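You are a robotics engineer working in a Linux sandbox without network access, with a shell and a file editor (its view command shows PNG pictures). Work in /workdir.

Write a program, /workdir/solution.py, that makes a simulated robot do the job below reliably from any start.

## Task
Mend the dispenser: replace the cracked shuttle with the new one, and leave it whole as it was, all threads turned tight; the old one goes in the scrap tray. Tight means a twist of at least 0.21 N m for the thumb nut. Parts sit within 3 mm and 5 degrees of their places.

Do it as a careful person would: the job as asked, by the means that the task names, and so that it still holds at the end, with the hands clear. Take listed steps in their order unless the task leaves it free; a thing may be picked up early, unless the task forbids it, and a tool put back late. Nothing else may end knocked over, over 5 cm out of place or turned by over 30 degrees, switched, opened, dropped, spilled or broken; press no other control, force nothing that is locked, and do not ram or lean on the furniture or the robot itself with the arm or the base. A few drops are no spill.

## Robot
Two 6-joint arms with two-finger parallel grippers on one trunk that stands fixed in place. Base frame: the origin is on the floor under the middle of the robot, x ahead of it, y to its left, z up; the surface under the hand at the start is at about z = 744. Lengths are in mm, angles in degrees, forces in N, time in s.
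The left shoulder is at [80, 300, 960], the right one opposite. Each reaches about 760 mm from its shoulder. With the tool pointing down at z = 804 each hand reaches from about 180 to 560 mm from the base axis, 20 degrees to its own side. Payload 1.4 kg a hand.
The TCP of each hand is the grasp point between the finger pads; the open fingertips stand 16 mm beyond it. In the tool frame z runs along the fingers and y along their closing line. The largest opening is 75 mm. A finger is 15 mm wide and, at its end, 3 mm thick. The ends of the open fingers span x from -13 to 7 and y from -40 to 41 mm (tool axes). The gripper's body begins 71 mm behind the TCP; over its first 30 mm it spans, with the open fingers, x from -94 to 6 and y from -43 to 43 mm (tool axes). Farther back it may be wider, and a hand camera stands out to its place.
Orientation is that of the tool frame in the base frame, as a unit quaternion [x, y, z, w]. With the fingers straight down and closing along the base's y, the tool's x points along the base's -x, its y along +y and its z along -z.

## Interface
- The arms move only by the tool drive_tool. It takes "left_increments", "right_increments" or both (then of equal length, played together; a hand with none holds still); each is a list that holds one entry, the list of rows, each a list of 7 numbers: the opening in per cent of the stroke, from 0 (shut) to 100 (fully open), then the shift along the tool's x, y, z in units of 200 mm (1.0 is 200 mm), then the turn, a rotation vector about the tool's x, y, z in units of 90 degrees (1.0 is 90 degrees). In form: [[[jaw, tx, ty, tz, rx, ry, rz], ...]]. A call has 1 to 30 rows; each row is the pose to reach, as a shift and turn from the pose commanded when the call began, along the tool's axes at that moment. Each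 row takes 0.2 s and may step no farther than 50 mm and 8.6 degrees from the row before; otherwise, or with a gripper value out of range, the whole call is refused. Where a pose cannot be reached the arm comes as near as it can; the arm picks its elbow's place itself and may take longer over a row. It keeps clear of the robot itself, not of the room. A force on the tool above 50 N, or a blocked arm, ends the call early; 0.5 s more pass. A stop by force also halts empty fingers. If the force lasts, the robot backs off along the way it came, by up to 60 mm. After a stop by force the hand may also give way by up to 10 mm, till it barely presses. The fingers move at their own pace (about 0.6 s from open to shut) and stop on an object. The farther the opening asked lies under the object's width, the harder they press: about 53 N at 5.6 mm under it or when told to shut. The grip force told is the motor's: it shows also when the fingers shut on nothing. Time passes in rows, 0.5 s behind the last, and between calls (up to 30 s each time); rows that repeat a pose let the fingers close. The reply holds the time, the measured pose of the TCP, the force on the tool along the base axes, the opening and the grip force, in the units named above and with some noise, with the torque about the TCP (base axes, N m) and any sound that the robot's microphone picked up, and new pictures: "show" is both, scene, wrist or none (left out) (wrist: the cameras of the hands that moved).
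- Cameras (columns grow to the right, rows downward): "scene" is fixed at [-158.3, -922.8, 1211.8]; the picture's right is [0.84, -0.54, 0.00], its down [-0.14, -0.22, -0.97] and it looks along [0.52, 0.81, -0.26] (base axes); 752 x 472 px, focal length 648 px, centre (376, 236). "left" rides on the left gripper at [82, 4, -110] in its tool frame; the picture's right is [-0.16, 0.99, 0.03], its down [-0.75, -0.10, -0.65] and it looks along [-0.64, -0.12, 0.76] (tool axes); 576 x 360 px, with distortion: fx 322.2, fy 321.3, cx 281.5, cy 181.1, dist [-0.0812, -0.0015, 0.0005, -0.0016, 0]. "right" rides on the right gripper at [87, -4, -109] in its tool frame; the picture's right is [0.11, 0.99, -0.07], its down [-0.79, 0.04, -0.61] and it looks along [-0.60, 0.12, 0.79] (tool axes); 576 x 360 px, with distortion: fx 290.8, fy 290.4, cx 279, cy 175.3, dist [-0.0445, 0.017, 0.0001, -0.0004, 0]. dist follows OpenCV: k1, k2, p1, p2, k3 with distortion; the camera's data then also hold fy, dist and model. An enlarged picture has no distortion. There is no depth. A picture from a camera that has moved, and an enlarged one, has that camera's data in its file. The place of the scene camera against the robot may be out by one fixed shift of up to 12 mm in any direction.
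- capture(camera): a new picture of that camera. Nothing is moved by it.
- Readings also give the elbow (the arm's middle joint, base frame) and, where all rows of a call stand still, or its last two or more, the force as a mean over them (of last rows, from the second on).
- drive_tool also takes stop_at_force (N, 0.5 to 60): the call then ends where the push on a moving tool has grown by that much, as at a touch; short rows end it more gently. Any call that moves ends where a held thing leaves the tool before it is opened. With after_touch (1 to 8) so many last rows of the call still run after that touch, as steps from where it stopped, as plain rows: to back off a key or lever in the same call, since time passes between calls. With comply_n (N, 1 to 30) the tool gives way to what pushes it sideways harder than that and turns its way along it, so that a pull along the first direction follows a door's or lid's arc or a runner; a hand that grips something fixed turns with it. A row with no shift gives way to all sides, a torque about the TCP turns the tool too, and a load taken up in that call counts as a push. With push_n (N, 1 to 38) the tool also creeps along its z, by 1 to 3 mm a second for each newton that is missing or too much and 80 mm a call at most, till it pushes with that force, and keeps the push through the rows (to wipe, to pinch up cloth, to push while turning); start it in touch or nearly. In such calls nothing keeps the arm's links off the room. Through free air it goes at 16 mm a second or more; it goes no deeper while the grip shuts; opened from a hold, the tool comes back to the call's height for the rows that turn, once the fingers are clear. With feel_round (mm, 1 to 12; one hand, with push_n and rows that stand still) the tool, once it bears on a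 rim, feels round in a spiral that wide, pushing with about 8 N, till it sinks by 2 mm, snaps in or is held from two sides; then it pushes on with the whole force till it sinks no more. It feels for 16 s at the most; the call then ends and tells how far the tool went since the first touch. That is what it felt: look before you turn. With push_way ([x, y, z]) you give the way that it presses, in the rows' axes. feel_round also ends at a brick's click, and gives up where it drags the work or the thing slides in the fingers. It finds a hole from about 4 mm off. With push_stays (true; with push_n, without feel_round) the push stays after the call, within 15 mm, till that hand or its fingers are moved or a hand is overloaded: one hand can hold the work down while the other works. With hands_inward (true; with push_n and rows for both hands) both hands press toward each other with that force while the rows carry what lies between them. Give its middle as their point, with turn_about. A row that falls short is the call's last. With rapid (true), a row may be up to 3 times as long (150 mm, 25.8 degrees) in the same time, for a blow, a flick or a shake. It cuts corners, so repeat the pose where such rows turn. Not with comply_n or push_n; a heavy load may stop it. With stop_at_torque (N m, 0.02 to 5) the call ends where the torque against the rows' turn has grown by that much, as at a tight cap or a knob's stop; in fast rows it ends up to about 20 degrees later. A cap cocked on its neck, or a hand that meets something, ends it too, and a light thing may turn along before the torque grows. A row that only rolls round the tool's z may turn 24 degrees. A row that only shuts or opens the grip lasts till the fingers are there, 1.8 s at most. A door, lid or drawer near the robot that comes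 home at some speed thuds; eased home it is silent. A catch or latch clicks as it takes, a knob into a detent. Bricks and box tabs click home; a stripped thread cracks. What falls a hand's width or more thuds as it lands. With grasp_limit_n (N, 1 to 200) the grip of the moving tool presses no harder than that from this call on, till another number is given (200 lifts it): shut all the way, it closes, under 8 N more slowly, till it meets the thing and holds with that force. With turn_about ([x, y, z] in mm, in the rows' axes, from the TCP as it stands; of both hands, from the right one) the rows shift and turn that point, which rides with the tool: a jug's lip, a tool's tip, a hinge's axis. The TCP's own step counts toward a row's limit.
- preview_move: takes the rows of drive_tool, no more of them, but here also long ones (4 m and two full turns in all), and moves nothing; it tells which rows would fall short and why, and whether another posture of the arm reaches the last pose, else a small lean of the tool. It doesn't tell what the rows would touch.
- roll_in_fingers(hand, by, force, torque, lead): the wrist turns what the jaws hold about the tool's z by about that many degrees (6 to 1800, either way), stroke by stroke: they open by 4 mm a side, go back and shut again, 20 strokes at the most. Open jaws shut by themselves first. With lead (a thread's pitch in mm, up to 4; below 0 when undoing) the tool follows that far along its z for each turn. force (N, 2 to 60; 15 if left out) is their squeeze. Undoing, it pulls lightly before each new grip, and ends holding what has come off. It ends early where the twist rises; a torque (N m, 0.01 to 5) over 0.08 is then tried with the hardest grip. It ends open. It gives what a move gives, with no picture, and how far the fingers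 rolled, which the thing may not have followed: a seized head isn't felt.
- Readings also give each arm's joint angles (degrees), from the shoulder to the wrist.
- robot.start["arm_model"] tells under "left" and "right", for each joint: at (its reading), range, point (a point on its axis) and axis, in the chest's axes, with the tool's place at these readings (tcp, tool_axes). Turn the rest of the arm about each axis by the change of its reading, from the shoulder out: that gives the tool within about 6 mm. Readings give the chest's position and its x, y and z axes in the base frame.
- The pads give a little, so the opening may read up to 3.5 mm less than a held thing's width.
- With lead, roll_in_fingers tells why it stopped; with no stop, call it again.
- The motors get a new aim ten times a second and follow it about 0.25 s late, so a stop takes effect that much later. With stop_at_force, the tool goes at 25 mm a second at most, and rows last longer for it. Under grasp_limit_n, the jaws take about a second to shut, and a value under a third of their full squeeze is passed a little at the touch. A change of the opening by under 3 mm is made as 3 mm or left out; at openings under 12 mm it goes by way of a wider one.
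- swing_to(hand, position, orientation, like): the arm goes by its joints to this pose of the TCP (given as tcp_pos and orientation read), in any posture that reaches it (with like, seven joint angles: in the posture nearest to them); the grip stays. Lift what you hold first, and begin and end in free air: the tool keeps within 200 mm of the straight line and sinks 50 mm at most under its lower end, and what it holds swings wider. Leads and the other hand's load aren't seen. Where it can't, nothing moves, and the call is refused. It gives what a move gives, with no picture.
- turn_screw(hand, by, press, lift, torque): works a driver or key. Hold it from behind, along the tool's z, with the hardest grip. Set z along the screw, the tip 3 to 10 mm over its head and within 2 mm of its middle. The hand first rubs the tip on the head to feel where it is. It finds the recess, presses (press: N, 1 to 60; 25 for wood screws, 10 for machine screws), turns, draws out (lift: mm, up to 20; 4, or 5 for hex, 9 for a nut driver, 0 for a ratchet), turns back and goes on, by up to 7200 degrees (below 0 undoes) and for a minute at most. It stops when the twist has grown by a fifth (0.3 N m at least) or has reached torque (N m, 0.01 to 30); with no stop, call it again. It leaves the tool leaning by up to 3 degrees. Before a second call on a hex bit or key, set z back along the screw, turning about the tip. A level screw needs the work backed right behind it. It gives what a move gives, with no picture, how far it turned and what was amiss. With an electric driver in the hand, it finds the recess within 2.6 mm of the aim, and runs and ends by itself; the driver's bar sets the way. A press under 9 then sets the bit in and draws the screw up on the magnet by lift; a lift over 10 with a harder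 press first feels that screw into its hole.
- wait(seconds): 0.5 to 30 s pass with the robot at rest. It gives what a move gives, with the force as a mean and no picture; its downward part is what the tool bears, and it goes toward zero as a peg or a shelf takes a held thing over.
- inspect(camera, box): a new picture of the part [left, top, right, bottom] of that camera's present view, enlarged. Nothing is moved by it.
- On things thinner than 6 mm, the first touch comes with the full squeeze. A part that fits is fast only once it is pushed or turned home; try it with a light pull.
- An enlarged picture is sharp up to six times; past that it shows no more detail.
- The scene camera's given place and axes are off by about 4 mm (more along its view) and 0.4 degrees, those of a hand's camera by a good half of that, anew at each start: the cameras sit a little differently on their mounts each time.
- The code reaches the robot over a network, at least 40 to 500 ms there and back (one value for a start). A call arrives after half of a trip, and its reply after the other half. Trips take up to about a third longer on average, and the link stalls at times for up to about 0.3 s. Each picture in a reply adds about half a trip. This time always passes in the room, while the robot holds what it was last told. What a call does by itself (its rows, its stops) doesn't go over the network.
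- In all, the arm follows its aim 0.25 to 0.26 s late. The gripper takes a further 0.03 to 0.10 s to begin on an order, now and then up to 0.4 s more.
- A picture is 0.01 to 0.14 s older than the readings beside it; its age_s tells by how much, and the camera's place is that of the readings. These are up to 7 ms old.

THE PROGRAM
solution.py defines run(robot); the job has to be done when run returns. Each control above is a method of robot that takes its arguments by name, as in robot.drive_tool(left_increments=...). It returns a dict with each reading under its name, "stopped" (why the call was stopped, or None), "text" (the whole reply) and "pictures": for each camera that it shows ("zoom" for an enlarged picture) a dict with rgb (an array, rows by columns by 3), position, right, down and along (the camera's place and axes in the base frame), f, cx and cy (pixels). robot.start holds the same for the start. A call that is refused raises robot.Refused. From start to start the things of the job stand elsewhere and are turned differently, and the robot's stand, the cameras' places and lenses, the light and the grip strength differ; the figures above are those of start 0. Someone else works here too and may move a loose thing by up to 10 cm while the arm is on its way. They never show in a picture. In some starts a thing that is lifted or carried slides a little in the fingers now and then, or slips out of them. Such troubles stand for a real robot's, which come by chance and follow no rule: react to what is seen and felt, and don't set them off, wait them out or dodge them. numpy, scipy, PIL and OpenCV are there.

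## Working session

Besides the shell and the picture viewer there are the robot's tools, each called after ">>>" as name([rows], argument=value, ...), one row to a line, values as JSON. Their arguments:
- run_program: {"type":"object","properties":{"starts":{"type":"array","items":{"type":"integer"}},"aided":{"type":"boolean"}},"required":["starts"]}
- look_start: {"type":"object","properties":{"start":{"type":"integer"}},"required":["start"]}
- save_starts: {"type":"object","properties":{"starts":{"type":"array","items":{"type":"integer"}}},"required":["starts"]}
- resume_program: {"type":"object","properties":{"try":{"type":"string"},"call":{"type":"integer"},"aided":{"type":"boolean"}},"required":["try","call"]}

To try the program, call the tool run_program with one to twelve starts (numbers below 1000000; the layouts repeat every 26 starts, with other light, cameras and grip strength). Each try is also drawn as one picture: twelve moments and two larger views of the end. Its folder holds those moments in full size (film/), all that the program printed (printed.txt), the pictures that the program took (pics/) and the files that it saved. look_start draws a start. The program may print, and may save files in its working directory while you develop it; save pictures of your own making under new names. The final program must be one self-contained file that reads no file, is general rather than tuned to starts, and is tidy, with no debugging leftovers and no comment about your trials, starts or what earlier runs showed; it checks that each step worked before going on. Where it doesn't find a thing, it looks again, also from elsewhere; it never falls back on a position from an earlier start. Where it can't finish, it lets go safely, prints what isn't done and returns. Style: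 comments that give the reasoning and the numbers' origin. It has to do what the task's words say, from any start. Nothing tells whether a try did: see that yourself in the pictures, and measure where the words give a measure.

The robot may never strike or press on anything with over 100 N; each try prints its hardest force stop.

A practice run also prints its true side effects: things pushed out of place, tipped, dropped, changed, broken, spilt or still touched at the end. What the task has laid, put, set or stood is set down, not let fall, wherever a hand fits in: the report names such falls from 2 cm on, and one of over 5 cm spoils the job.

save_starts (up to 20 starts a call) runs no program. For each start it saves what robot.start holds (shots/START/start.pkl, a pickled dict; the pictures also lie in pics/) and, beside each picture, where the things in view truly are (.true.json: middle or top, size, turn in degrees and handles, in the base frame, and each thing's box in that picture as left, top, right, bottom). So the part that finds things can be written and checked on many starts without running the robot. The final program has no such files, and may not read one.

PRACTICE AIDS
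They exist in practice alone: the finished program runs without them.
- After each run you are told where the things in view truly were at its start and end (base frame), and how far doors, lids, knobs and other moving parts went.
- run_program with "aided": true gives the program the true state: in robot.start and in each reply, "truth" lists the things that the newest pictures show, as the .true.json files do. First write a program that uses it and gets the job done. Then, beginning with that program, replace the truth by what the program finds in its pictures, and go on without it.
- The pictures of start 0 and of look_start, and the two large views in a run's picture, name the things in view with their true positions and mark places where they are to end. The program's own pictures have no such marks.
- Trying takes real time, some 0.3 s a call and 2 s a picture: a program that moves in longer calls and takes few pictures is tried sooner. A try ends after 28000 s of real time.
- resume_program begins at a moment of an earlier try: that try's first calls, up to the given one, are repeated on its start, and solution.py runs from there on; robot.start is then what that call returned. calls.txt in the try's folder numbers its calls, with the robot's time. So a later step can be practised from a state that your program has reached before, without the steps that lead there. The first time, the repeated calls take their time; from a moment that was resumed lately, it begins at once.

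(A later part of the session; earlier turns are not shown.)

```bash
cd /workdir && wc -l lib/*.py && ls runs | tail -15 && cat lib/j_job.py
```

```text
   155 lib/a_geometry.py
   187 lib/b_shapes.py
   249 lib/c_vision.py
   263 lib/d_arm.py
    57 lib/debug.py
   136 lib/e_room.py
   144 lib/f_find.py
   367 lib/g_scene.py
   205 lib/h_handling.py
   259 lib/i_nuts.py
   529 lib/j_job.py
  2551 total
033_start165
033_start168
033_start171
034_start154
034_start155
034_start156
034_start157
034_start158
034_start160
034_start166
034_start179
034_start185
034_start191
034_start194
034_start197
# ---------------------------------------------------------------------------
# The shuttles
# ---------------------------------------------------------------------------

# A shuttle's depth is how far its nose is inside the channel. Its stop is behind the guide plate from 60 on.
HOME, PAST, OUT = NOSE - MOUTH, 69., -14.
# The stop needs the plate 11 mm up; at 19 the top plate would come off the rods.
STOP, LIFT = 11., 15.7
OFF_KNOB = np.array([0., -12., 32.])  # the way by which the fingers leave the knob
# The hopper leaves and meets its seat by so many mm a row, since the nuts lie loose on it.
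GENTLY = 0.8


class Exchange:
    """Two hands at the dispenser: the holder raises the hopper by an end of its guide plate, along the rods,
    while the puller slides a shuttle through under it by the knob."""

    def __init__(self, scene, shuttle):
        self.scene, self.shuttle, options = scene, shuttle, []
        self.weight, self.sag = 2., 0.  # of the hopper; the weight (N) is a low guess
        for self.holder, self.end, self.tilt in itertools.product(scene.arms, (-1, 1), (66, 61, 56)):
            options += [(self.course(grasp)[0], self.holder, self.end, self.tilt, grasp) for grasp in self.knob_grasps()]
        self.ease, self.holder, self.end, self.tilt, self.grasp = max(options, key=lambda option: option[0])
        log('EXCHANGE', self.ease, self.holder.side, self.end, self.tilt, 0)  #DBG
        if self.ease < 0.1:
            raise Trouble("the two hands can't both get at the dispenser as it stands")

    @property
    def puller(self):
        return self.scene.other(self.holder)

    def knob_grasps(self):
        """Any steeper, and the fingers' heels meet the top plate; any flatter, and the camera meets the table."""
        return [hand_at((0, -52 * self.scene.size, 8), 90, tilt) for tilt in (42, 45, 48)]

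    def plate_grasp(self):
        """As near the hopper's middle as the palm can get before it meets the top plate."""
        size = self.scene.size
        return hand_at(((74 - 0.7 * self.tilt) * size * self.end, 0, GUIDE_SEAT * size + 1), 90 + 90 * self.end, self.tilt)

    def station(self, depth, pitch, height=0., aside=0., yaw=0.):
        """A shuttle's pose on its way. With its knob raised (pitch), the hand clears the robot's stand.

        The deeper it is, the less it may slant, or its back would stand higher under the plate than its stop.
        """
        scene, pitch = self.scene, min(pitch, np.interp(depth, (12, 50, PAST), (20, 11, 0)))
        nose = scene.at(0, MOUTH + depth - NOSE_HEIGHT * math.sin(math.radians(pitch)), CHANNEL_FLOOR)
        return nose @ upright((aside, 0, height), yaw) @ pose(about(0, -pitch)) @ shift(y=-NOSE * scene.size)

    def depth(self):
        nose = apply(inv(self.scene.base.where()) @ self.shuttle.where(), self.scene.size * np.array([0, NOSE, NOSE_HEIGHT]))
        return nose[1] / self.scene.size - MOUTH

    def at_home(self, grasp):
        """The merit of the puller's coming to the knob of a shuttle that is home."""
        scene, T = self.scene, self.station(HOME, 0) @ grasp
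        with scene.hopper.supposed(scene.at(z=0)):
            room = scene.room(self.puller, scene.old, scene.new, alone=True)
        return room.merit([T, shift(*scene.base.where()[:3, :3] @ OFF_KNOB) @ T], SHUTTLE_WIDTH * scene.size)

    def course(self, grasp):
        """The merit of the puller's whole way with this grasp, and the pitch to do it with."""
        scene = self.scene
        holding = scene.room(self.holder, scene.base, self.shuttle, *scene.mounted(), alone=True)
        grips = [scene.at(x * self.end, 0, z) @ self.plate_grasp() for x, z in ((0, LIFT), (0, 0), (45, 20))]
        hold = holding.merit(grips, scene.hopper.width + 14)
        if hold <= 0:
            return hold, 0
        with scene.hopper.supposed(scene.at(z=LIFT)):
            room = scene.room(self.puller, scene.old, scene.new, alone=True)
        room.other = self.holder.balls(self.holder.angles_for(grips[0]), scene.hopper.width)

        def merit(pitch):
            poses = [self.station(depth, pitch) @ grasp for depth in (OUT, 12, 30, 50, 60, PAST)]
            return min(room.merit(poses, SHUTTLE_WIDTH * scene.size), 1) - pitch / 100

        way, best = max((merit(pitch), pitch) for pitch in range(0, 21, 4))
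        return min(hold, self.at_home(grasp), way), best

    def merit(self, arm, grasp):
        return self.course(grasp)[0] if arm is self.puller and from_the_front(grasp) else 0.

    def hold_up(self):
        """Raise the hopper by finding its weight. Pulled up by position alone it would stick, then jump."""
        scene, arm = self.scene, self.holder
        raised = scene.at(z=LIFT + self.sag)
        goal, point = raised @ inv(scene.hopper.local), apply(raised, GUIDE_SEAT * scene.size * UP)
        softness = np.radians(SOFTNESS) @ arm.levers(goal, point)[:, 2] ** 2
        miss = (raised - scene.hopper.where())[2, 3]
        for _ in range(14):
            if miss > LIFT / 2:
                arm.move(goal, GENTLY, self.weight * UP, point)
            else:
                arm.glide(goal, 5, self.weight * UP, point, 0.8)
            scene.feel_load(scene.hopper)
            miss = (raised - scene.hopper.where())[2, 3]
            log('LIFT', self.weight, miss, softness)  #DBG
            if abs(miss) < 0.7:
                return
            self.weight = min(self.weight + 0.75 * min(miss, 9) / softness, 9)
        if abs(miss) > 2:
            raise Trouble("the hopper doesn't rise as it should")

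    def lift(self):
        scene = self.scene
        way_out, rest = scene.base.where()[:3, :3] @ [45 * self.end, 0, 20], scene.hopper.local
        scene.take(self.holder, scene.hopper, self.plate_grasp(), 14, way_out)
        # The rods keep the plate in place, so here it is the hand that the grip has squared up.
        scene.look(self.holder)
        scene.hopper.put(scene.base.where() @ rest, self.holder)
        self.hold_up()
        scene.look(self.holder)  # under load the hand lies lower than it is read
        self.hold_up()

    def check_gap(self, views):
        """The puller's camera looks straight into the gap. If the plate has sagged in the holder's fingers,
        which the rods allow by some 6 degrees, it is held that much higher."""
        scene, level = self.scene, self.scene.hopper.where()
        scene.feel_load(scene.hopper)
        with scene.hopper.supposed(level):
            pads = apply(self.holder.where(), PADS)
            seen = scene.refine(views, scene.hopper, (0.3, 0.05, 1.2, 0.05, 4, 0.05), pads, MATCH + 0.08)
            sag = np.clip(apply(level - scene.hopper.where(), GUIDE_SEAT * scene.size * UP)[2], -2, 6)
        log('GAP', seen, sag)  #DBG
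        if seen and abs(sag - self.sag) > 1:
            self.sag = sag
            self.hold_up()

    def take_knob(self):
        scene, shuttle = self.scene, self.shuttle
        scene.stand_by(self.holder)
        scene.take(self.puller, shuttle, self.grasp, 18, scene.base.where()[:3, :3] @ OFF_KNOB)
        # The channel keeps the shuttle level and square, so here it is the hand that the grip has moved.
        place = self.station(self.depth(), 0)
        scene.look(self.puller)
        shuttle.put(place, self.puller)

    def slide(self, goal, height):
        """Slide the held shuttle to a depth in stages, each too short to drag the dispenser if it is blocked."""
        shuttle = self.shuttle
        pitch, start = self.course(inv(shuttle.local))[1], self.depth()
        for depth in np.linspace(start, goal, math.ceil(abs(goal - start) / 21) + 1)[1:]:
            way = self.scene.base.where()[:3, 1] * np.sign(depth - self.depth())
            for push in (0, 1.2, 2.5):
                lag = self.puller.glide(self.station(depth, pitch, height) @ inv(shuttle.local), 6, push * way, tremor=0.7) @ way
                self.scene.feel_load(shuttle)
                log('SLIDE', depth, push, lag)  #DBG
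                if lag < 5:
                    break
            else:
                raise Trouble(f"the {shuttle.name} sticks {HOME - self.depth():.0f} mm from home")

    @contextlib.contextmanager
    def raised(self, retreat):
        """Keep the hopper up for the shuttle. After trouble that goes back, lest the plate come down on its stop."""
        self.lift()
        try:
            yield
        except Trouble:
            if self.puller.holds(self.shuttle.width):
                self.slide(retreat, 1)
            raise
        self.scene.lower_hopper()

    def draw_out(self):
        scene, old = self.scene, self.scene.old
        self.take_knob()
        if self.depth() > PAST:
            self.slide(PAST, 0.5)
        with self.raised(PAST):
            self.check_gap(scene.look(self.puller))
            self.slide(OUT, 1)
            scene.see_load(scene.look(self.holder), old)
            if self.depth() > -2:
                self.slide(OUT, 1)
        self.puller.way_out = 5 * UP

    def from_the_side(self):
        """The puller's camera sees little but the knob. The holder's shows how the new shuttle lies in the fingers.

        Sideways the pads hold it true to 1.5 mm at the nose, which is better than this view could tell.
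        """
        scene, new, view = self.scene, self.scene.new, self.scene.look(self.holder)[0]
        scene.feel_load(new)
        T, share = fit_in_patch(view, view.teal(), new.body, new.where(), (0.05, 3, 3, 6, 0.05, 0.05),
                                [scene.base.placed(), scene.hopper.placed()], apply(self.puller.where(), PADS))
        log('SIDE', share, offset(np.eye(4), inv(new.where()) @ T)); overlay('side', view, [(new.body, T)], scene.placed(new))  #DBG
        if share < 0.4:
            raise Trouble("the new shuttle isn't seen in the fingers")
        new.put(T, self.puller)

    def enter(self):
        """Bring the new shuttle's nose into the channel, which is only 2 mm wider.

        So it comes aslant: one corner goes in with room to spare, then sideways to its wall, which guides the rest.
        """
        scene, arm, new = self.scene, self.puller, self.scene.new
        self.from_the_side()
        room, (merit, pitch) = scene.room(arm, new), self.course(inv(new.local))
        if merit <= 0:
            raise Trouble("the new shuttle has slid too far in the fingers")

        def at(depth, height, aside, yaw):
            return self.station(depth, pitch, height, aside, yaw) @ inv(new.local)

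        yaw = max((10, -10, 6, -6, 2, -2), key=lambda angle: abs(angle) / 40 + np.tanh(
            2 * room.merit([at(depth, 2, 0, angle) for depth in (-10, 5)], new.width)))
        side = np.sign(yaw)
        # The stop has under 5 mm of headroom, so several heights are tried.
        for height in (2.2, 3.4, 1., 2.2, 4.6, -0.2):
            arm.settle(at(-11, height, -6 * side, yaw))
            self.check_gap(scene.look(arm, scene.at(0, MOUTH, GUIDE_SEAT + 6)[:3, 3], 100))
            self.from_the_side()
            arm.settle(at(-7, height, -6 * side, yaw), 1.2)
            log('NOSE', yaw, (inv(self.station(0, pitch)) @ new.where() @ [0, NOSE * scene.size, 0, 1])[:3] - [0, NOSE * scene.size, 0])  #DBG
            for depth, aside, slant in ((2, -6, 1), (5, 7, 1), (12, 3, 0.3), (20, 0, 0)):
                arm.glide(at(depth, height, aside * side, slant * yaw), 4, tremor=0.8)
                scene.feel_load(new)
                log('ENTER', height, depth, (inv(self.station(0, pitch)) @ new.where() @ [0, NOSE * scene.size, 0, 1])[:3] - [0, NOSE * scene.size, 0])  #DBG
                if self.depth() < depth - 6:
                    break
            else:
                return
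        raise Trouble("the new shuttle doesn't go into the channel")

    def slide_in(self):
        scene, arm, new = self.scene, self.puller, self.scene.new
        if new.carrier is scene.base:
            self.take_knob()
        else:
            scene.bring(new, self.merit, [(1.5, grasp) for grasp in self.knob_grasps()])
            scene.go(arm, self.station(OUT - 12, self.course(inv(new.local))[1], 6) @ inv(new.local))
            scene.look(arm)
            arm.way_out = 5 * UP
        if self.depth() < PAST - 5:
            with self.raised(OUT):
                if self.depth() < 5:
                    self.enter()
                self.slide(PAST, 1.5)
                scene.refine(scene.look(self.holder) + scene.look(arm), new, IN_CHANNEL)
                if self.depth() < PAST - 4:
                    self.slide(PAST + 2, 1)
        # The channel's end wall is the shuttle's place.
        self.slide(HOME - 4, 0.5)
        arm.glide(self.station(HOME, 0) @ inv(new.local), 4, 2 * scene.base.where()[:3, 1], tremor=0.6)
        scene.leave_in_channel(new)
        scene.see(arm, new)
        log('HOME', self.depth() - HOME)  #DBG
        if new.carrier is not scene.base or self.depth() < HOME - 2:
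            raise Trouble("the new shuttle isn't home")


# ---------------------------------------------------------------------------
# The job
# ---------------------------------------------------------------------------

def astray(T, place):
    """How far a pose is from a place, in parts of what the task allows: 50 mm or 30 degrees."""
    step = offset(T, place)
    return norm(step[:3]) / 50 + norm(step[3:]) / 30


class Job(Handling):
    """Each step goes on from wherever the things are, so it can be tried again after trouble."""

    scrapped = False

    def lower_hopper(self):
        arm, propped = self.hopper.carrier, False
        with contextlib.suppress(Trouble):
            self.feel_load(self.hopper)
            # It comes to rest on the stop if a shuttle has slipped from the fingers half way.
            propped = arm.move(self.base.where() @ inv(self.hopper.local), GENTLY)[2] < -STOP / 2
            log('LOWERED', (self.hopper.where() - self.base.where())[2, 3])  #DBG
        self.hopper.put(self.at(z=STOP * propped), self.base)
        arm.release(self.hopper.width + 14)
        self.stand_by(arm)

    def leave_in_channel(self, shuttle):
        arm, depth = shuttle.carrier, (inv(self.base.where()) @ shuttle.where())[1, 3]
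        shuttle.put(self.at(z=CHANNEL_FLOOR) @ shift(y=min(depth, 0)), self.base)
        arm.release(shuttle.width + 18)
        arm.way_out = self.base.where()[:3, :3] @ OFF_KNOB
        arm.leave()

    def in_channel(self, shuttle):
        x, y, z = apply(inv(self.at(0, MOUTH, CHANNEL_FLOOR)) @ shuttle.where(), [0, NOSE * self.size, 0])
        return abs(x) < 8 and abs(z) < 10 and 10 < y < 110

    def stand_at(self, place):
        """Slide the whole dispenser to a place by its peg, bearing most of its weight. The nuts have to be on."""
        base, start, options = self.base, self.base.where(), []
        for arm in self.arms:
            rooms = []
            for T in (start, place):
                with base.supposed(T):
                    rooms.append((self.room(arm, self.top, alone=True), T))
            for tilt, heading in itertools.product((25, 33, 41), range(0, 360, 10)):
                grasp = shift(z=NUT_SEAT * self.size) @ nut_grasp(heading, tilt)
                merit = min(room.merit([shift(z=z) @ T @ grasp for z in (0, 28)], base.width + 14) for room, T in rooms)
                # Of equal grasps, that is best which loads the wrist in the arm's own plane.
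                options.append((min(merit, 1) - (tilt + abs(arm.angles_for(start @ grasp)[4])) / 200, arm, grasp))
        merit, arm, grasp = max(options, key=lambda option: option[0])
        log('STAND', merit, arm.side, offset(start, place))  #DBG
        if merit < 0:
            raise Trouble("neither arm can move the dispenser")
        self.stand_by(self.other(arm))
        self.take(arm, base, grasp, 14, 28 * UP)
        goal, relief = place @ inv(base.local), 12 * UP  # within the hand's payload
        try:
            arm.move(arm.where(), 5, relief)
            lag = arm.glide(goal, 5, relief)
            log('LAG', lag)  #DBG
            arm.glide(shift(*lag[:2]) @ goal, 5, relief)
            arm.move(shift(z=(goal - arm.where())[2, 3]) @ arm.where(), 5)
        finally:
            base.put(upright((*apply(base.where(), NUT_SEAT * self.size * UP)[:2], self.table), bearing(base.where()[:3, 0])))
            arm.release(base.width + 14)
        arm.leave()
        self.look(arm)
        log('STOOD', offset(base.where(), place))  #DBG

    def make_room(self):
        """If the hands can hardly both get at the dispenser as it stands, move it, and no farther than need be."""
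        start, room = self.base.where(), self.room(self.arms[0], self.base, *self.mounted(), alone=True)

        def spare(T):
            """It is to leave room for fingers round other things. A corner may jut past the table that was seen."""
            dots = apply(T, self.base.body.dots)
            return min(room.gaps(dots).min() - 30, on_map(self.back_room, dots).min() - 15,
                       on_map(self.table_room, dots).min() + 15)

        def ease(T):
            with self.base.supposed(T), contextlib.suppress(Trouble):
                return Exchange(self, self.old).ease
            return -1.

        places = [nudged(start, np.r_[x, y, 0, 0, 0, turn]) for x in range(-60, 61, 20) for y in range(-60, 61, 20)
                  for turn in range(-45, 46, 15)]
        best = -1., None
        for T in sorted(places, key=lambda place: astray(start, place)):
            cost = 0.3 * (astray(start, T) > 0.1) + 0.18 * astray(start, T)
            if 0.85 - cost > best[0] and spare(T) > min(spare(start) - 1, 0):
                best = max(best, (min(ease(T), 0.85) - cost, T), key=lambda option: option[0])
        if best[1] is None:
            raise Trouble("there is no place nearby where both hands can get at the dispenser")
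        if astray(start, best[1]) > 0.1:
            self.stand_at(best[1])

    def put_back(self):
        for _ in range(4):
            if astray(self.base.where(), self.place) < 0.7:
                return
            self.stand_at(self.place)
        raise Trouble("the dispenser doesn't come back to its place")

    def take_off(self, nut, rod):
        hand = NutHand(self, nut, rod)
        if nut.carrier is self.base:
            hand.unscrew()
        elif nut.carrier is None:
            hand.fetch()
        if nut.carrier is not self.top:
            hand.park()

    def tray_spot(self, arm, grasp):
        """The best place in the tray for the cracked shuttle in this grasp, with its merit."""
        room, best = self.room(arm, self.old, alone=True), (0., None)
        # Held by the knob, it is let down nose first, so that the slanting fingers stay clear of the rim.
        lie = shift(y=NOSE * self.size) @ pose(about(0, -6 * from_the_front(grasp))) @ shift(y=-(NOSE + 3) * self.size)
        for end, turn, x, y in itertools.product((0, 180), (0, -12, 12, -24, 24), (0, -12, 12), (0, -6, 6)):
            spot = self.tray.where() @ upright((x, y, TRAY_FLOOR), end + turn) @ lie
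            at_rim = apply(spot, self.old.body.dots) * [1, 1, 0] + (self.tray.where()[2, 3] + TRAY_RIM - 2) * UP
            merit = min((room.gaps(at_rim).min() - 4) / 12, 1.5)
            if merit > best[0]:
                best = max(best, (min(merit, room.merit([spot @ grasp, shift(*HOVER) @ spot @ grasp], self.old.width + 12)), spot),
                           key=lambda option: option[0])
        return best[0] - 0.15, best[1]

    def scrap(self):
        old = self.old
        if old.carrier is self.base:
            Exchange(self, old).draw_out()
        for thing in (old, self.tray):
            if not thing.known():
                self.seek(thing)
        if self.scrapped and self.in_tray():
            return
        # If it has merely fallen into the tray, one try is made to take it up and lay it down properly.
        self.scrapped = self.in_tray()
        arm = self.bring(old, lambda a, grasp: self.tray_spot(a, grasp)[0])
        self.stand_by(self.other(arm))
        self.go(arm, shift(*HOVER) @ self.tray_spot(arm, inv(old.local))[1] @ inv(old.local))
        views = [self.picture(arm)]
        blind = from_the_front(inv(old.local))
        if not blind:
            self.see_load(views, old)
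        if not self.refine(views, self.tray, (6, 6, 3, 0.7, 0.7, 2)):
            self.tray.lose()
            raise Trouble("the scrap tray isn't where it was")
        spot = self.tray_spot(arm, inv(old.local))[1]
        if spot is None:
            raise Trouble("the hand can't get into the scrap tray")
        try:
            self.set_down(old, spot, 12, HOVER, 20 if blind else 10)  # unseen, its nose may have drooped
        except Trouble:
            self.tray.lose()
            raise
        self.scrapped = True
        self.face(arm, self.tray.where()[:3, 3], 0, 0, 300)
        views = [self.picture(arm)]
        self.refine(views, self.tray, (6, 6, 3, 0.7, 0.7, 2))
        if not self.refine(views, old, (8, 8, 4, 6, 2, 5), old.where()[:3, 3]) and not self.note(old, views):
            old.lose()
        if not self.in_tray():
            raise Trouble("the cracked shuttle isn't seen lying flat in the scrap tray")

    def in_tray(self):
        if not self.old.known() or self.old.carrier or lean(self.old.where()) > 9:  # on the rim it leans by 13
            return False
        corners = apply(inv(self.tray.where()) @ self.old.where(), self.old.body.starts)
        return (np.abs(corners[:, :2]) < self.tray.body.starts[:, :2].max(0) + 6).all()

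    def put_on(self, nut, rod):
        hand = NutHand(self, nut, rod)
        if nut.carrier is self.base:
            hand.approach(hand.middle)
        else:
            if nut.carrier is hand.arm:
                hand.park()  # after trouble it is gripped anew
            hand.fetch()
            hand.set_on_rod()
        hand.run_down()
        hand.let_go()

    def level(self, hands):
        """Bring both nuts to bear with the top plate level.

        The plate is a seesaw on the hopper. Tipped, it loads the lower nut three times as much as the other, so
        that one stops at once while the other turns on and on. Level, it stops both after a short turn.
        """
        last = math.inf
        for hand in 12 * hands:
            turned = hand.wring(SNUG, 150, 5)
            if max(last, turned) < 25:
                return
            if turned < 4:
                hand.slacken(30)
            last = turned
        raise Trouble("the thumb nuts don't come to bear")

    def tighten(self):
        """By turns. From snug to tight is about 25 degrees, and a stop comes late: hence short, slow strokes."""
        hands = [NutHand(self, nut, rod) for nut, rod in zip(self.nuts, (-ROD_X, ROD_X))][::-1]
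        self.level(hands)
        # Poor pads slip before TIGHT is reached. The nuts must then at least withstand what is asked.
        for twist in [TIGHT] * 6 + [ASKED]:
            if max(hand.wring(twist, 27, 2) for hand in hands) < math.inf:
                break
        else:
            raise Trouble("the thumb nuts don't get tight")
        if max(hand.rise for hand in hands) > 3:
            raise Trouble("the thumb nuts are tight, but the top plate sits too high")

    def back_off(self):
        """After trouble: note what has been lost, let go of what is fast in the dispenser, and lay a shuttle aside."""
        if self.hopper.carrier in self.arms:
            self.lower_hopper()
        for arm in self.arms:
            load = next((t for t in self.things if t.carrier is arm), None)
            if load in (self.old, self.new) and self.in_channel(load):
                self.leave_in_channel(load)
            elif load is None or not arm.holds(load.width):
                if load is not None:
                    load.lose()
                if arm.opening == 0:
                    arm.release(min(max(arm.width(), 25) + 15, STROKE))
                arm.leave()
        for shuttle in (self.old, self.new):
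            if shuttle.carrier in self.arms:
                self.lay_aside(shuttle)

    def give_up(self):
        for thing in (*self.nuts, self.old, self.new):
            with contextlib.suppress(Trouble):
                if thing.carrier in self.arms:
                    self.lay_aside(thing)
        self.fold()

    def fold(self):
        for arm in self.arms:
            with contextlib.suppress(Trouble):
                self.stand_by(arm)

    def steps(self):
        rods = list(zip(("first", "second"), self.nuts, (-ROD_X, ROD_X)))
        return ([("finding the things", self.survey), ("making room for the hands", self.make_room)]
                + [(f"taking off the {name} nut", functools.partial(self.take_off, *rod)) for name, *rod in rods]
                + [("scrapping the cracked shuttle", self.scrap),
                   ("fitting the new shuttle", lambda: Exchange(self, self.new).slide_in())]
                + [(f"putting back the {name} nut", functools.partial(self.put_on, *rod)) for name, *rod in rods]
                + [("tightening the nuts", self.tighten), ("putting the dispenser back", self.put_back)])

    def attempt(self, name, step):
        for _ in range(7):
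            try:
                step()
                return True
            except Trouble as trouble:
                print(f"Trouble in {name}: {trouble}.")
                log('TROUBLE', name, trouble)  #DBG
            for _ in range(3):
                with contextlib.suppress(Trouble):
                    self.back_off()
                    break
        return False


def run(robot):
    job = Job(robot)
    steps = job.steps()
    while steps and job.attempt(*steps[0]):
        steps.pop(0)
    if steps:
        job.give_up()
        print("Not done: " + "; ".join(name for name, _ in steps) + ".")
    else:
        job.fold()
        print("Done: the new shuttle is in, both nuts are tight, and the cracked shuttle lies in the scrap tray.")
```

```bash
cd /workdir && cat lib/i_nuts.py lib/d_arm.py
```

```text
# ---------------------------------------------------------------------------
# The thumb nuts
# ---------------------------------------------------------------------------

PITCH = 1.  # of a 6 mm thread
# Twists (N m) for stops, which go by what lies beyond the joints' friction. A free nut stays under SNUG.
# TIGHT is half as much again as the task asks, and about what the pads can hold on the nut's rim.
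SNUG, ASKED, TIGHT = 0.1, 0.21, 0.33
# A single reading of the twist includes the joints' friction, up to 0.2 N m on a free nut.
STIFF = 0.35
# A nut that is off waits on the top plate, between its rod and the knob: this part of the way to the rod.
BERTH = 0.53


class NutHand:
    """A hand at a nut on its rod. It is tilted, since the arm can't point straight down this far out and
    this high, and so it turns the nut by swinging round it, stroke by stroke."""

    def __init__(self, scene, nut, rod):
        self.scene, self.nut, self.rod = scene, nut, rod
        seat, options = scene.at(rod, 0, NUT_SEAT)[:3, 3], []
        for arm, tilt in itertools.product(scene.arms, (25, 33, 41)):
            room = scene.room(arm, *scene.things, alone=True)
            headings = bearing(seat - arm.linkage.root) + np.arange(-80, 81, 5)
            free = [room.merit([shift(*seat + z * UP) @ nut_grasp(h, tilt) for z in (0, 20)], 42) > 0.5 for h in headings]
            for good, run in itertools.groupby(zip(free, headings), key=lambda entry: entry[0]):
                run = [heading for _, heading in run]
                options.append((good * (run[-1] - run[0]) - 1.5 * tilt, arm, tilt, run[0], run[-1]))
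        _, self.arm, self.tilt, self.low, self.high = max(options, key=lambda option: option[0])
        if max(option[0] for option in options) < -20:
            raise Trouble("neither arm can turn the nut where it is")
        self.middle, self.opening = (self.low + self.high) / 2, nut.width + 17
        self.press = 4.
        log('NUTHAND', self.arm.side, self.tilt, self.low, self.high)  #DBG
        if nut.carrier is not scene.other(self.arm):
            scene.stand_by(scene.other(self.arm))

    @property
    def rise(self):
        """How far the nut stands over its seat."""
        return self.nut.local[2, 3] - NUT_SEAT * self.scene.size

    @rise.setter
    def rise(self, height):
        self.nut.put(self.scene.at(self.rod, 0, NUT_SEAT) @ shift(z=height), self.scene.base)

    def heading(self):
        return self.middle + wrap(bearing(self.arm.where()[:3, 1]) - 90 - self.middle)

    def at(self, heading, higher=0.):
        return shift(*self.nut.where()[:3, 3] + higher * UP) @ nut_grasp(heading, self.tilt)

    def arc(self, start, end, pace, press=0.):
        count = max(1, math.ceil(abs(end - start) / pace))
        return [self.arm.pressing(self.at(h), -press * UP) for h in np.linspace(start, end, count + 1)[1:]]

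    def measure(self, closely=False):
        """See where the hand is, and how high the nut stands."""
        views = self.scene.look(self.arm, *[apply(self.nut.where(), 5 * UP), 70] * closely)
        if not self.scene.refine(views, self.nut, (0.2, 0.2, 3, 0.5, 0.5, 0.01)):
            raise Trouble("the thumb nut isn't seen on its rod")
        self.rise = self.rise
        log('RISE', self.rise)  #DBG

    def approach(self, heading):
        self.scene.go(self.arm, self.at(heading, 30), self.opening)
        self.measure()
        self.arm.move(self.at(heading, 24))
        self.arm.way_out = 30 * UP
        self.arm.settle(self.at(heading, 1), 2.5)

    def stroke(self, start, end, press=0., pace=20.):
        """Open, swing to the start, shut and turn the nut to the end."""
        now = self.heading()
        back, turn = self.arc(now, start, 20), self.arc(start, end, pace, press)
        loosen = self.arc(now, now, 1) * 2 if self.arm.opening == 0 else []
        openings = [0, self.opening][:len(loosen)] + [self.opening] * (len(back) + 1) + [0] * (len(turn) + 1)
        self.arm.play(loosen + back + back[-1:] * 2 + turn, openings)
        if not self.arm.holds(self.nut.width):
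            raise Trouble("the fingers have missed the thumb nut")
        self.rise += PITCH * (end - start) / 360
        log('  twist', self.twist())  #DBG

    def twist(self):
        return self.arm.twist(self.nut.where()[:3, 3])

    def let_go(self):
        self.arm.release(self.opening)
        self.arm.leave()

    def stood_firm(self, before):
        """Whether the dispenser has kept its pose. It stands free, so if not, it is pressed down harder from now on."""
        self.measure()
        turned = abs(offset(before, self.scene.base.where())[5]) > 3
        self.press += 8 * turned
        if self.press > 20:
            raise Trouble("the dispenser turns along with the thumb nut")
        return not turned

    def break_loose(self):
        """The first turn is short, in case the dispenser turns along."""
        while True:
            before = self.scene.base.where()
            self.stroke(self.middle - 8, self.middle, self.press, 2)
            self.arm.play(self.arc(self.heading(), self.heading(), 1))
            if self.stood_firm(before):
                return

    def unscrew(self):
        """Ends with the nut in the hand, over its rod."""
        self.approach(self.middle - 8)
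        self.break_loose()
        aside = self.handy(self.scene.at(BERTH * self.rod, 0, NUT_SEAT)[:3, 3])
        turned = measured = 0.
        while turned < 12 * 360:
            self.stroke(self.low, self.high)
            turned += self.high - self.low
            if turned - measured > 600:
                self.measure()
                measured = turned
            # Five to seven turns of thread hold it.
            if (self.rise > 4.4 or turned > 6 * 360) and self.lift_off(aside, turned > 7.5 * 360):
                return
        raise Trouble("the thumb nut doesn't come off")

    def lift_off(self, heading, surely):
        """Try the nut with a light pull: on its thread it gives under 2 mm. A harder one would walk the dispenser."""
        def pull(higher, force):
            self.arm.play([self.arm.pressing(self.at(heading, higher), force * UP)] * 2)
            log('PULL', self.rise, self.arm.where()[2, 3] - height)  #DBG
            return self.arm.where()[2, 3] - height

        self.stroke(heading, heading)
        grasp, height = inv(self.arm.where()) @ self.nut.where(), self.arm.where()[2, 3]
        if (pull(4, 3) < 2.8 and not surely) or pull(14, 0.5) < 6:
            return False
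        self.nut.put(upright((self.arm.where() @ grasp)[:3, 3], self.heading() - 90), self.arm)
        return True

    def handy(self, point):
        """The heading from which the fingers have most room around a nut at this point."""
        room, headings = self.scene.room(self.arm, self.nut), np.arange(self.low + 5, self.high - 4, 5)
        merits = [room.merit([shift(*point + z * UP) @ nut_grasp(h, self.tilt) for z in (8, 30)], self.nut.width + 12)
                  - abs(h - self.middle) / 500 for h in headings]
        return headings[np.argmax(merits)]

    def carry(self, x):
        """Bring the held nut over a place on the top plate. It passes close over the rod, so a slip is no great fall.

        Returns the hand's heading.
        """
        scene, arm = self.scene, self.arm
        heading = np.clip(self.heading(), self.low + 5, self.high - 5)
        here, there = self.nut.where()[:3, 3], scene.at(x, 0, ROD_TOP)[:3, 3] + 4 * UP
        goal = self.upright_at(there, heading) @ inv(self.nut.local)
        if norm(there - here) > 60:
            scene.go(arm, shift(z=15) @ goal)
        elif here[2] < there[2] - 1:
            arm.settle(shift(*(here - there)[:2]) @ goal, 2)
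        arm.way_out = 20 * UP
        arm.settle(goal, 2)
        return heading

    def park(self):
        scene = self.scene
        scene.see_load(scene.look(self.arm), self.nut)
        heading = self.carry(BERTH * self.rod)
        scene.set_down(self.nut, self.upright_at(scene.at(BERTH * self.rod, 0, NUT_SEAT)[:3, 3], heading), 11, 28 * UP)
        self.nut.put(self.nut.where(), scene.top)
        scene.see(self.arm, self.nut)

    def upright_at(self, point, heading):
        """The held nut's pose when it stands at a point, with the hand at a heading."""
        return upright(point, heading + math.copysign(90, self.nut.local[1, 0]))

    def fetch(self):
        scene, nut = self.scene, self.nut
        if not nut.known():
            scene.seek(nut)
            scene.stand_by(scene.other(self.arm))
        room, point = scene.room(self.arm, nut), nut.where()[:3, 3]
        if point[2] > scene.at(z=NUT_SEAT - 10)[2, 3]:
            grasp = nut_grasp(self.handy(point), self.tilt)
        else:
            grasp = max((nut_grasp(heading, tilt) for tilt in (25, 12, 37, 47) for heading in range(0, 360, 10)),
                        key=lambda g: room.merit([shift(*point + z * UP) @ g for z in (4, 30)], nut.width + 13))
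        nut.put(upright(point, bearing(grasp[:3, 1])), nut.carrier)  # it is round, so it counts as held along its x
        scene.take(self.arm, nut, inv(nut.where()) @ shift(*point) @ grasp, 13, 28 * UP)

    def set_on_rod(self):
        """The nut drops 6 mm onto the rod if it comes down within a millimetre of it; else it stays on top."""
        scene, arm = self.scene, self.arm
        heading = self.carry(self.rod)

        def over(height, aside=0 * UP):
            top = scene.at(self.rod, 0, ROD_TOP)[:3, 3]
            return self.upright_at(top + aside + height * UP, heading) @ inv(self.nut.local)

        for attempt in range(12):
            # The first tries go to the place seen, the later ones round it in a widening spiral.
            aside = 0.6 * math.sqrt(max(attempt - 1, 0)) * about(2, 137 * attempt)[:, 0]
            if attempt % 3 == 0:
                if not scene.see_load(scene.look(arm, scene.at(self.rod, 0, ROD_TOP + 3)[:3, 3], 65), self.nut):
                    raise Trouble("the thumb nut lies askew in the fingers")
            arm.settle(over(3, aside), 1.)
            miss = arm.glide(over(-4, aside), 2.5, -UP, tremor=0.6)
            scene.feel_load(self.nut)
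            log('PECK', attempt, miss)  #DBG
            if miss[2] > -1.5:
                self.rise = (ROD_TOP - NUT_SEAT) * scene.size - 6
                arm.way_out = 30 * UP
                return
            arm.move(over(6))
        raise Trouble("the thumb nut doesn't go onto its rod")

    def screw(self, way):
        """Screw the nut down by so many mm. Returns whether it ran freely."""
        angle = 360 * way / PITCH
        count = math.ceil(angle / (self.high - self.low))
        for _ in range(count):
            self.stroke(self.middle + angle / count / 2, self.middle - angle / count / 2, 1.5)
            if self.twist() > STIFF:
                return False
        return True

    def run_down(self):
        """Screw the nut down to just over the plate. Alone it can't be tightened: it would only tip the plate.

        Its height is seen to 0.7 mm, so it is left that far up.
        """
        for _ in range(6):
            if self.rise < 2.6:
                self.screw(self.rise - 0.7)
                return
            if not self.screw(min(self.rise - 1.6, 2)):
                self.stroke(self.low, self.high)  # it has begun crooked
            self.measure(bool(self.rise < 2.6))
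        raise Trouble(f"the thumb nut stays {self.rise:.1f} mm over the plate")

    def wring(self, twist, angle, pace):
        """Turn the nut on until the twist is reached. Returns how far it went; infinity if the angle wasn't enough."""
        start = min(self.high, self.middle + angle / 2)
        self.approach(start)
        before = self.scene.base.where()
        self.stroke(start, start, self.press)
        turn, start = self.arc(start, 2 * self.middle - start, pace, self.press), self.heading()
        stopped = self.arm.play(turn, stop_at_torque=twist)
        turned = start - self.heading() if stopped else math.inf
        log('WRING', stopped, start - self.heading(), twist)  #DBG
        self.let_go()
        if not stopped and twist > SNUG:
            self.stood_firm(before)
        return turned

    def slacken(self, angle):
        self.approach(self.middle - angle / 2)
        self.stroke(self.middle - angle / 2, self.middle + angle / 2, self.press, 3)
        log('WRING', True, -angle, 0.1)  #DBG
        self.let_go()
# ---------------------------------------------------------------------------
# An arm with its hand and camera
# ---------------------------------------------------------------------------

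STROKE = 75.
# A finger's outline as its own camera sees it (tool axes, y counted from the pad): up the outer
# edge, over the tip and down the pad's far edge.
FINGER = np.array([[6, 19.85, -42], [5.95, 7.45, -12.4], [5.85, 2.6, 15], [5, 0.15, 15.15],
                   [-5, 0, 14.8], [-17.15, 0, 1.3], [-34.6, 1.2, -17.9], [-53, 2.2, -39.9]])
# The same finger as convex blocks, each between two cross-sections (z, far x, thickness).
FINGER_SECTIONS = [(15.5, -5, 2.7), (-12.4, -30, 7.5), (-40, -54, 20), (-54, -97, 25), (-72, -97, 27)]
# A finger as balls (x, y from the pad, z, radius); likewise the gripper's body, its motor and the camera's stalk.
FINGER_BALLS = np.array([(x, r, z, r) for z, r, xs in [
    (14, 1.5, (4.5, -3.5)), (8, 2, (4, -9)), (1, 2.5, (3.5, -5, -14.5)), (-12, 3.7, (2, -12, -26)),
    (-26, 6.5, (-1, -18, -35)), (-42, 10, (-4, -25, -46)), (-60, 12, (-6, -30, -52, -72))] for x in xs]
    + [(-91, 18, -58, 7)])
BODY_BALLS = np.array([(x, y, -86, 16) for x in (-9, -44, -79) for y in (-40, -13, 13, 40)]
                      + [(-44, 0, -125, 30), (-44, 0, -160, 32)] + [(x, 0, -128, 12) for x in (10, 35, 60)], float)
CAMERA_BALL = np.array([0., 0., -12., 18.])  # in the camera's own axes
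# The corner of the fingertip that is lowest when the hand is tilted.
TIP = np.array([6., 0., 15.5])
PADS = np.array([0., 0., 8.])  # where they bear on what the fingertips hold
# Degrees that a joint yields for each N mm, from its lag against the torque reading (80 and 10 N m/rad).
SOFTNESS = np.degrees(1 / np.array([80e3, 80e3, 80e3, 10e3, 10e3, 10e3]))
# Friction holds a joint up to half a degree off its command. A tremor of twice that frees it.
TREMOR = np.array([0.9, 1., -1.4, 1., 1., 1.])
UP = np.array([0., 0., 1.])


def hand_at(point, heading, tilt):
    """The tool pose that has the fingertip's lowest corner at a point."""
    R = hand_axes(heading, tilt)
    return pose(R, np.asarray(point, float) - R @ TIP)


class Arm:
    """Moves a hand to true poses: the readings are corrected by joint offsets and by the last look."""

    def __init__(self, link, side):
        self.link, self.side = link, side
        self.linkage = Linkage(link.start, side)
        self.offsets = np.zeros(6)    # true joint angles less read ones
        self.residue = np.zeros(6)    # what the last look showed beyond that
        self.trim = np.zeros(6)       # what is added to the joints' command against sag
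        self.commanded = self.reading()
        self.opening = STROKE
        self.way_out = None           # the shift that brings the hand out from among things
        self.given_mount = inv(self.reading()) @ View(link.start["pictures"][side]).camera
        self.mount = self.given_mount

    def reading(self):
        state = self.link.state
        return pose(Rotation.from_quat(state[self.side + "_orientation"]).as_matrix(), state[self.side + "_tcp_pos"])

    def width(self):
        return self.link.state[self.side + "_gripper_width"]

    def angles(self):
        return self.linkage.angles(self.reading())

    def pose_at(self, q):
        return nudged(self.linkage.tool(q + self.offsets), self.residue)

    def angles_for(self, T):
        return self.linkage.angles(nudged(T, -self.residue)) - self.offsets

    def where(self):
        """The true pose of the tool."""
        return self.pose_at(self.angles())

    def correct(self, true_pose):
        self.residue = offset(self.linkage.tool(self.angles() + self.offsets), true_pose)

    def slack(self, T):
        return self.linkage.slack(self.angles_for(T))

    def hand_blocks(self):
        """Convex blocks, in tool axes, that cover the fingers and the gripper's body."""
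        half = self.width() / 2
        blocks = [np.array([[x, side * (half + y), z] for z, far, thick in pair for x in (6, far) for y in (0, thick)])
                  for side in (-1, 1) for pair in zip(FINGER_SECTIONS, FINGER_SECTIONS[1:])]
        wide = max(half + 27, 45)
        return blocks + [np.array(list(itertools.product((8, -94), (-wide, wide), (-68, -100))))]

    def balls(self, q, opening):
        """Middles and radii of balls that cover the arm in a posture, the fingers' first."""
        shoulder, elbow, wrist, hub, tool = self.linkage.frames(q + self.offsets)
        finger = FINGER_BALLS + [0, opening / 2, 0, 0]
        camera = np.r_[apply(self.mount, CAMERA_BALL[:3]), CAMERA_BALL[3]]
        hand = np.vstack([finger, finger * [1, -1, 1, 1], BODY_BALLS, camera])
        steps = np.linspace(0.2, 1, 6)[:, None]
        links = np.vstack([a[:3, 3] + steps * (b - a)[:3, 3] for a, b in ((shoulder, elbow), (elbow, wrist))]
                          + [apply(hub, [[0, 0, 0], [-62, 0, 0]])])[2:]
        return np.vstack([apply(tool, hand[:, :3]), links]) + self.residue[:3], np.r_[hand[:, 3], [34] * len(links)]

    def play(self, postures, openings=None, **options):
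        """Run through postures, one a row. Returns whether a stop that was asked for ended them."""
        openings = [self.opening] * len(postures) if openings is None else openings
        for first in range(0, len(postures), 30):
            poses = [self.linkage.tool(np.clip(q, *(self.linkage.limits + [1, -1]).T)) for q in postures[first:][:30]]
            steps = [inv(self.commanded) @ T for T in poses]
            rows = [np.r_[100 * opening / STROKE, step[:3, 3] / 200, rotvec(step) / 90].tolist()
                    for step, opening in zip(steps, openings[first:])]
            reply = self.link.call("drive_tool", **{self.side + "_increments": [rows]}, **(options or {"rapid": True}))
            self.commanded, self.opening = poses[-1], openings[first + len(rows) - 1]
            if reply["stopped"] or "short by" in reply["text"]:
                self.relax()
                if options:
                    return True
                raise Trouble(f"the {self.side} arm stopped: {reply['stopped'] or 'it fell short'}")
        return False

    def relax(self):
        """Command the pose that is read. The arm stops pressing, and its command is known exactly again."""
        self.commanded = self.reading()
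        with contextlib.suppress(Trouble):
            self.link.call("swing_to", hand=self.side, position=self.commanded[:3, 3].tolist(),
                           orientation=Rotation.from_matrix(self.commanded[:3, :3]).as_quat().tolist(),
                           like=list(self.link.state[self.side + "_joint angles"]))

    def levers(self, T, point):
        """How far a point that rides with the tool at T moves for a radian of each joint."""
        q, local = self.angles_for(T), apply(inv(T), point)
        return np.array([apply(self.pose_at(q + 0.01 * e), local) - point for e in np.eye(6)]) / math.radians(0.01)

    def pressing(self, T, force=None, point=None):
        """The command under which the soft joints come to rest at T while the tool presses with a force.

        Merely commanding a pose beyond would press sideways too, since the wrist yields much more one way.
        """
        q = self.angles_for(T)
        if self.linkage.slack(q) < -3:
            raise Trouble(f"the {self.side} arm can't reach {T[:3, 3].round()}")
        if force is None:
            return q + self.trim
        return q + self.trim + SOFTNESS * (self.levers(T, T[:3, 3] if point is None else point) @ force)

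    def line(self, q, step):
        """Postures along the tool's straight line from the present command, one for each row."""
        way = offset(self.commanded, self.linkage.tool(q))
        count = max(1, math.ceil(max(norm(way[:3]) / step, norm(way[3:]) / 10)))
        return [self.linkage.angles(nudged(self.commanded, way * k / count)) for k in range(1, count + 1)]

    def move(self, goal, step=15., force=None, point=None):
        """Move in a straight line. Returns the shift that is still missing."""
        self.play(self.line(self.pressing(goal, force, point), step))
        return (goal - self.where())[:3, 3]

    def glide(self, goal, step=8., force=None, point=None, tremor=0.9):
        """Like move(), with a tremor that fades at the end."""
        postures = self.line(self.pressing(goal, force, point), step)
        fading = np.arange(tremor, 0.35 * min(tremor, 1), -0.15 * min(tremor, 1))[1:]
        sizes = np.r_[[tremor] * len(postures), fading, 0]
        postures += postures[-1:] * (len(fading) + 1)
        self.play([q + TREMOR * size * (-1) ** (len(sizes) - k) for k, (q, size) in enumerate(zip(postures, sizes))])
        log('  glide miss', offset(self.where(), goal))  #DBG
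        return (goal - self.where())[:3, 3]

    def settle(self, goal, tolerance=1.5):
        """Glide to a pose in free air, and trim the command until the readings show it reached."""
        for tremor in (0.9, 0.9, 1.15, 1.3):
            if norm(self.glide(goal, 10., tremor=tremor)) < tolerance:
                return
            self.trim = np.clip(self.trim + 0.65 * (self.angles_for(goal) - self.angles()), -1.5, 1.5)
        if norm((goal - self.where())[:3, 3]) > tolerance + 4.5:
            raise Trouble(f"the {self.side} hand does not get to its aim")

    def grip(self, opening):
        self.opening = opening
        self.play([self.linkage.angles(self.commanded)])

    def release(self, opening):
        """Stop pressing first, or the hand would jump as the fingers open."""
        with contextlib.suppress(Trouble):
            self.play([self.angles()] * 2, [self.opening, opening])
        if self.width() < opening - 5:
            self.grip(opening)

    def leave(self):
        if self.way_out is not None:
            way, self.way_out = self.way_out, None
            self.move(shift(*way) @ self.where())

    def holds(self, width):
        """Whether the fingers are shut on something this wide. The pads give by up to 3.5 mm."""
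        return self.opening == 0 and width - 6 < self.width() < width + 2.5

    def twist(self, point):
        """Torque on the tool about the upright through a point (N m, anticlockwise from above)."""
        force, torque = (self.link.state[self.side + key] for key in ("_ft_force", "_ft_torque"))
        return torque[2] + np.cross(self.where()[:3, 3] - point, force)[2] / 1000

    def picture(self, around=None, span=None):
        """A picture of the hand's camera; enlarged to a height of `span` mm around a point if given."""
        camera = self.where() @ self.mount
        if around is None:
            view = View(self.link.call("capture", camera=self.side)["pictures"][self.side])
        else:
            whole = View(self.link.start["pictures"][self.side])
            whole.camera = camera
            size = np.array([whole.width, whole.height])
            part = np.clip(span * whole.focal[1] / norm(around - camera[:3, 3]) / whole.height, 1 / 6, 0.95)
            corner = np.clip(whole.project(around) - size * part / 2, 0, size * (1 - part))
            box = [int(v) for v in np.r_[corner, corner + size * part]]
            view = View(self.link.call("inspect", camera=self.side, box=box)["pictures"]["zoom"])
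        view.camera = camera
        for block in self.hand_blocks():
            view.paint(view.clear, apply(self.where(), block), 0)
        view.clear = cv2.erode(view.clear, np.ones((5, 5)))
        return view

    def learn_mount(self, shots):
        """Find where the camera truly sits on the hand, from the outline of the black fingers.

        shots: [(view, opening)]. The camera's given place is good to about 2 mm, its axes to 0.2 degrees.
        """
        counts = (18, 12, 3, 4, 8, 10, 10)
        edge = np.repeat(np.arange(7), counts)
        spans = np.diff(FINGER, axis=0)[edge]
        points = FINGER[edge] + np.concatenate([(np.arange(n) + 0.5) / n for n in counts])[:, None] * spans
        spans /= np.linalg.norm(spans, axis=1)[:, None]
        mirror, error, share = np.array([1, -1, 1]), np.zeros(3), 0.
        for reach in (16, 12, 9, 6, 4, 3, 2, 2):
            rates, misses = [], []
            for view, opening in shots:
                placed, view.camera = view.camera, shift(*error) @ self.given_mount
                both = points + [0, opening / 2, 0]
                both = np.vstack([both, both * mirror])
                pixels, normals = view.across(both, np.vstack([spans, -spans * mirror]))
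                steps, colours = view.profiles(pixels, normals, reach)
                grey = (colours.mean(2) / 16) ** 2
                # The finger's edge is the steepest rise out of the dark, going outward.
                rise = grey[:, 2:] - grey[:, :-2]
                place, height = peaks(steps[1:-1], rise * (cv2.erode(grey, np.ones((1, 9)))[:, 1:-1] < 85), 1)
                found = (height[:, 0] > 6) & (pixels > 3).all(1) & (pixels < [view.width - 4, view.height - 4]).all(1)
                rates.append(np.stack([((view.project(both - 0.1 * e) - pixels) * normals).sum(1)
                                       for e in np.eye(3)], 1)[found] * 10)
                misses.append(place[found, 0])
                view.camera = placed
            J, miss = np.vstack(rates), np.concatenate(misses)
            weight = 3 / reach ** 2 / (1 + (miss / (0.3 * reach)) ** 2) ** 2
            error += np.linalg.solve(J.T @ (J * weight[:, None]) + np.eye(3) / 4, J.T @ (weight * miss) - error / 4)
            share = (np.abs(miss) < 0.7).sum() / (2 * len(points) * len(shots))
        log('mount', self.side, error, share)  #DBG
        self.mount = shift(*error) @ self.given_mount
        return share > 0.5


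class Link:
    """The robot's controls, with the newest readings kept at hand."""

    def __init__(self, robot):
        self.robot, self.start, self.state = robot, robot.start, robot.start

    def call(self, control, **arguments):
        try:
            reply = getattr(self.robot, control)(**arguments)
        except self.robot.Refused as refusal:
            raise Trouble(f"{control} was refused: {refusal}") from refusal
        record(control, arguments, reply)  #DBG
        if "left_tcp_pos" in reply:
            self.state = reply
        return reply
```

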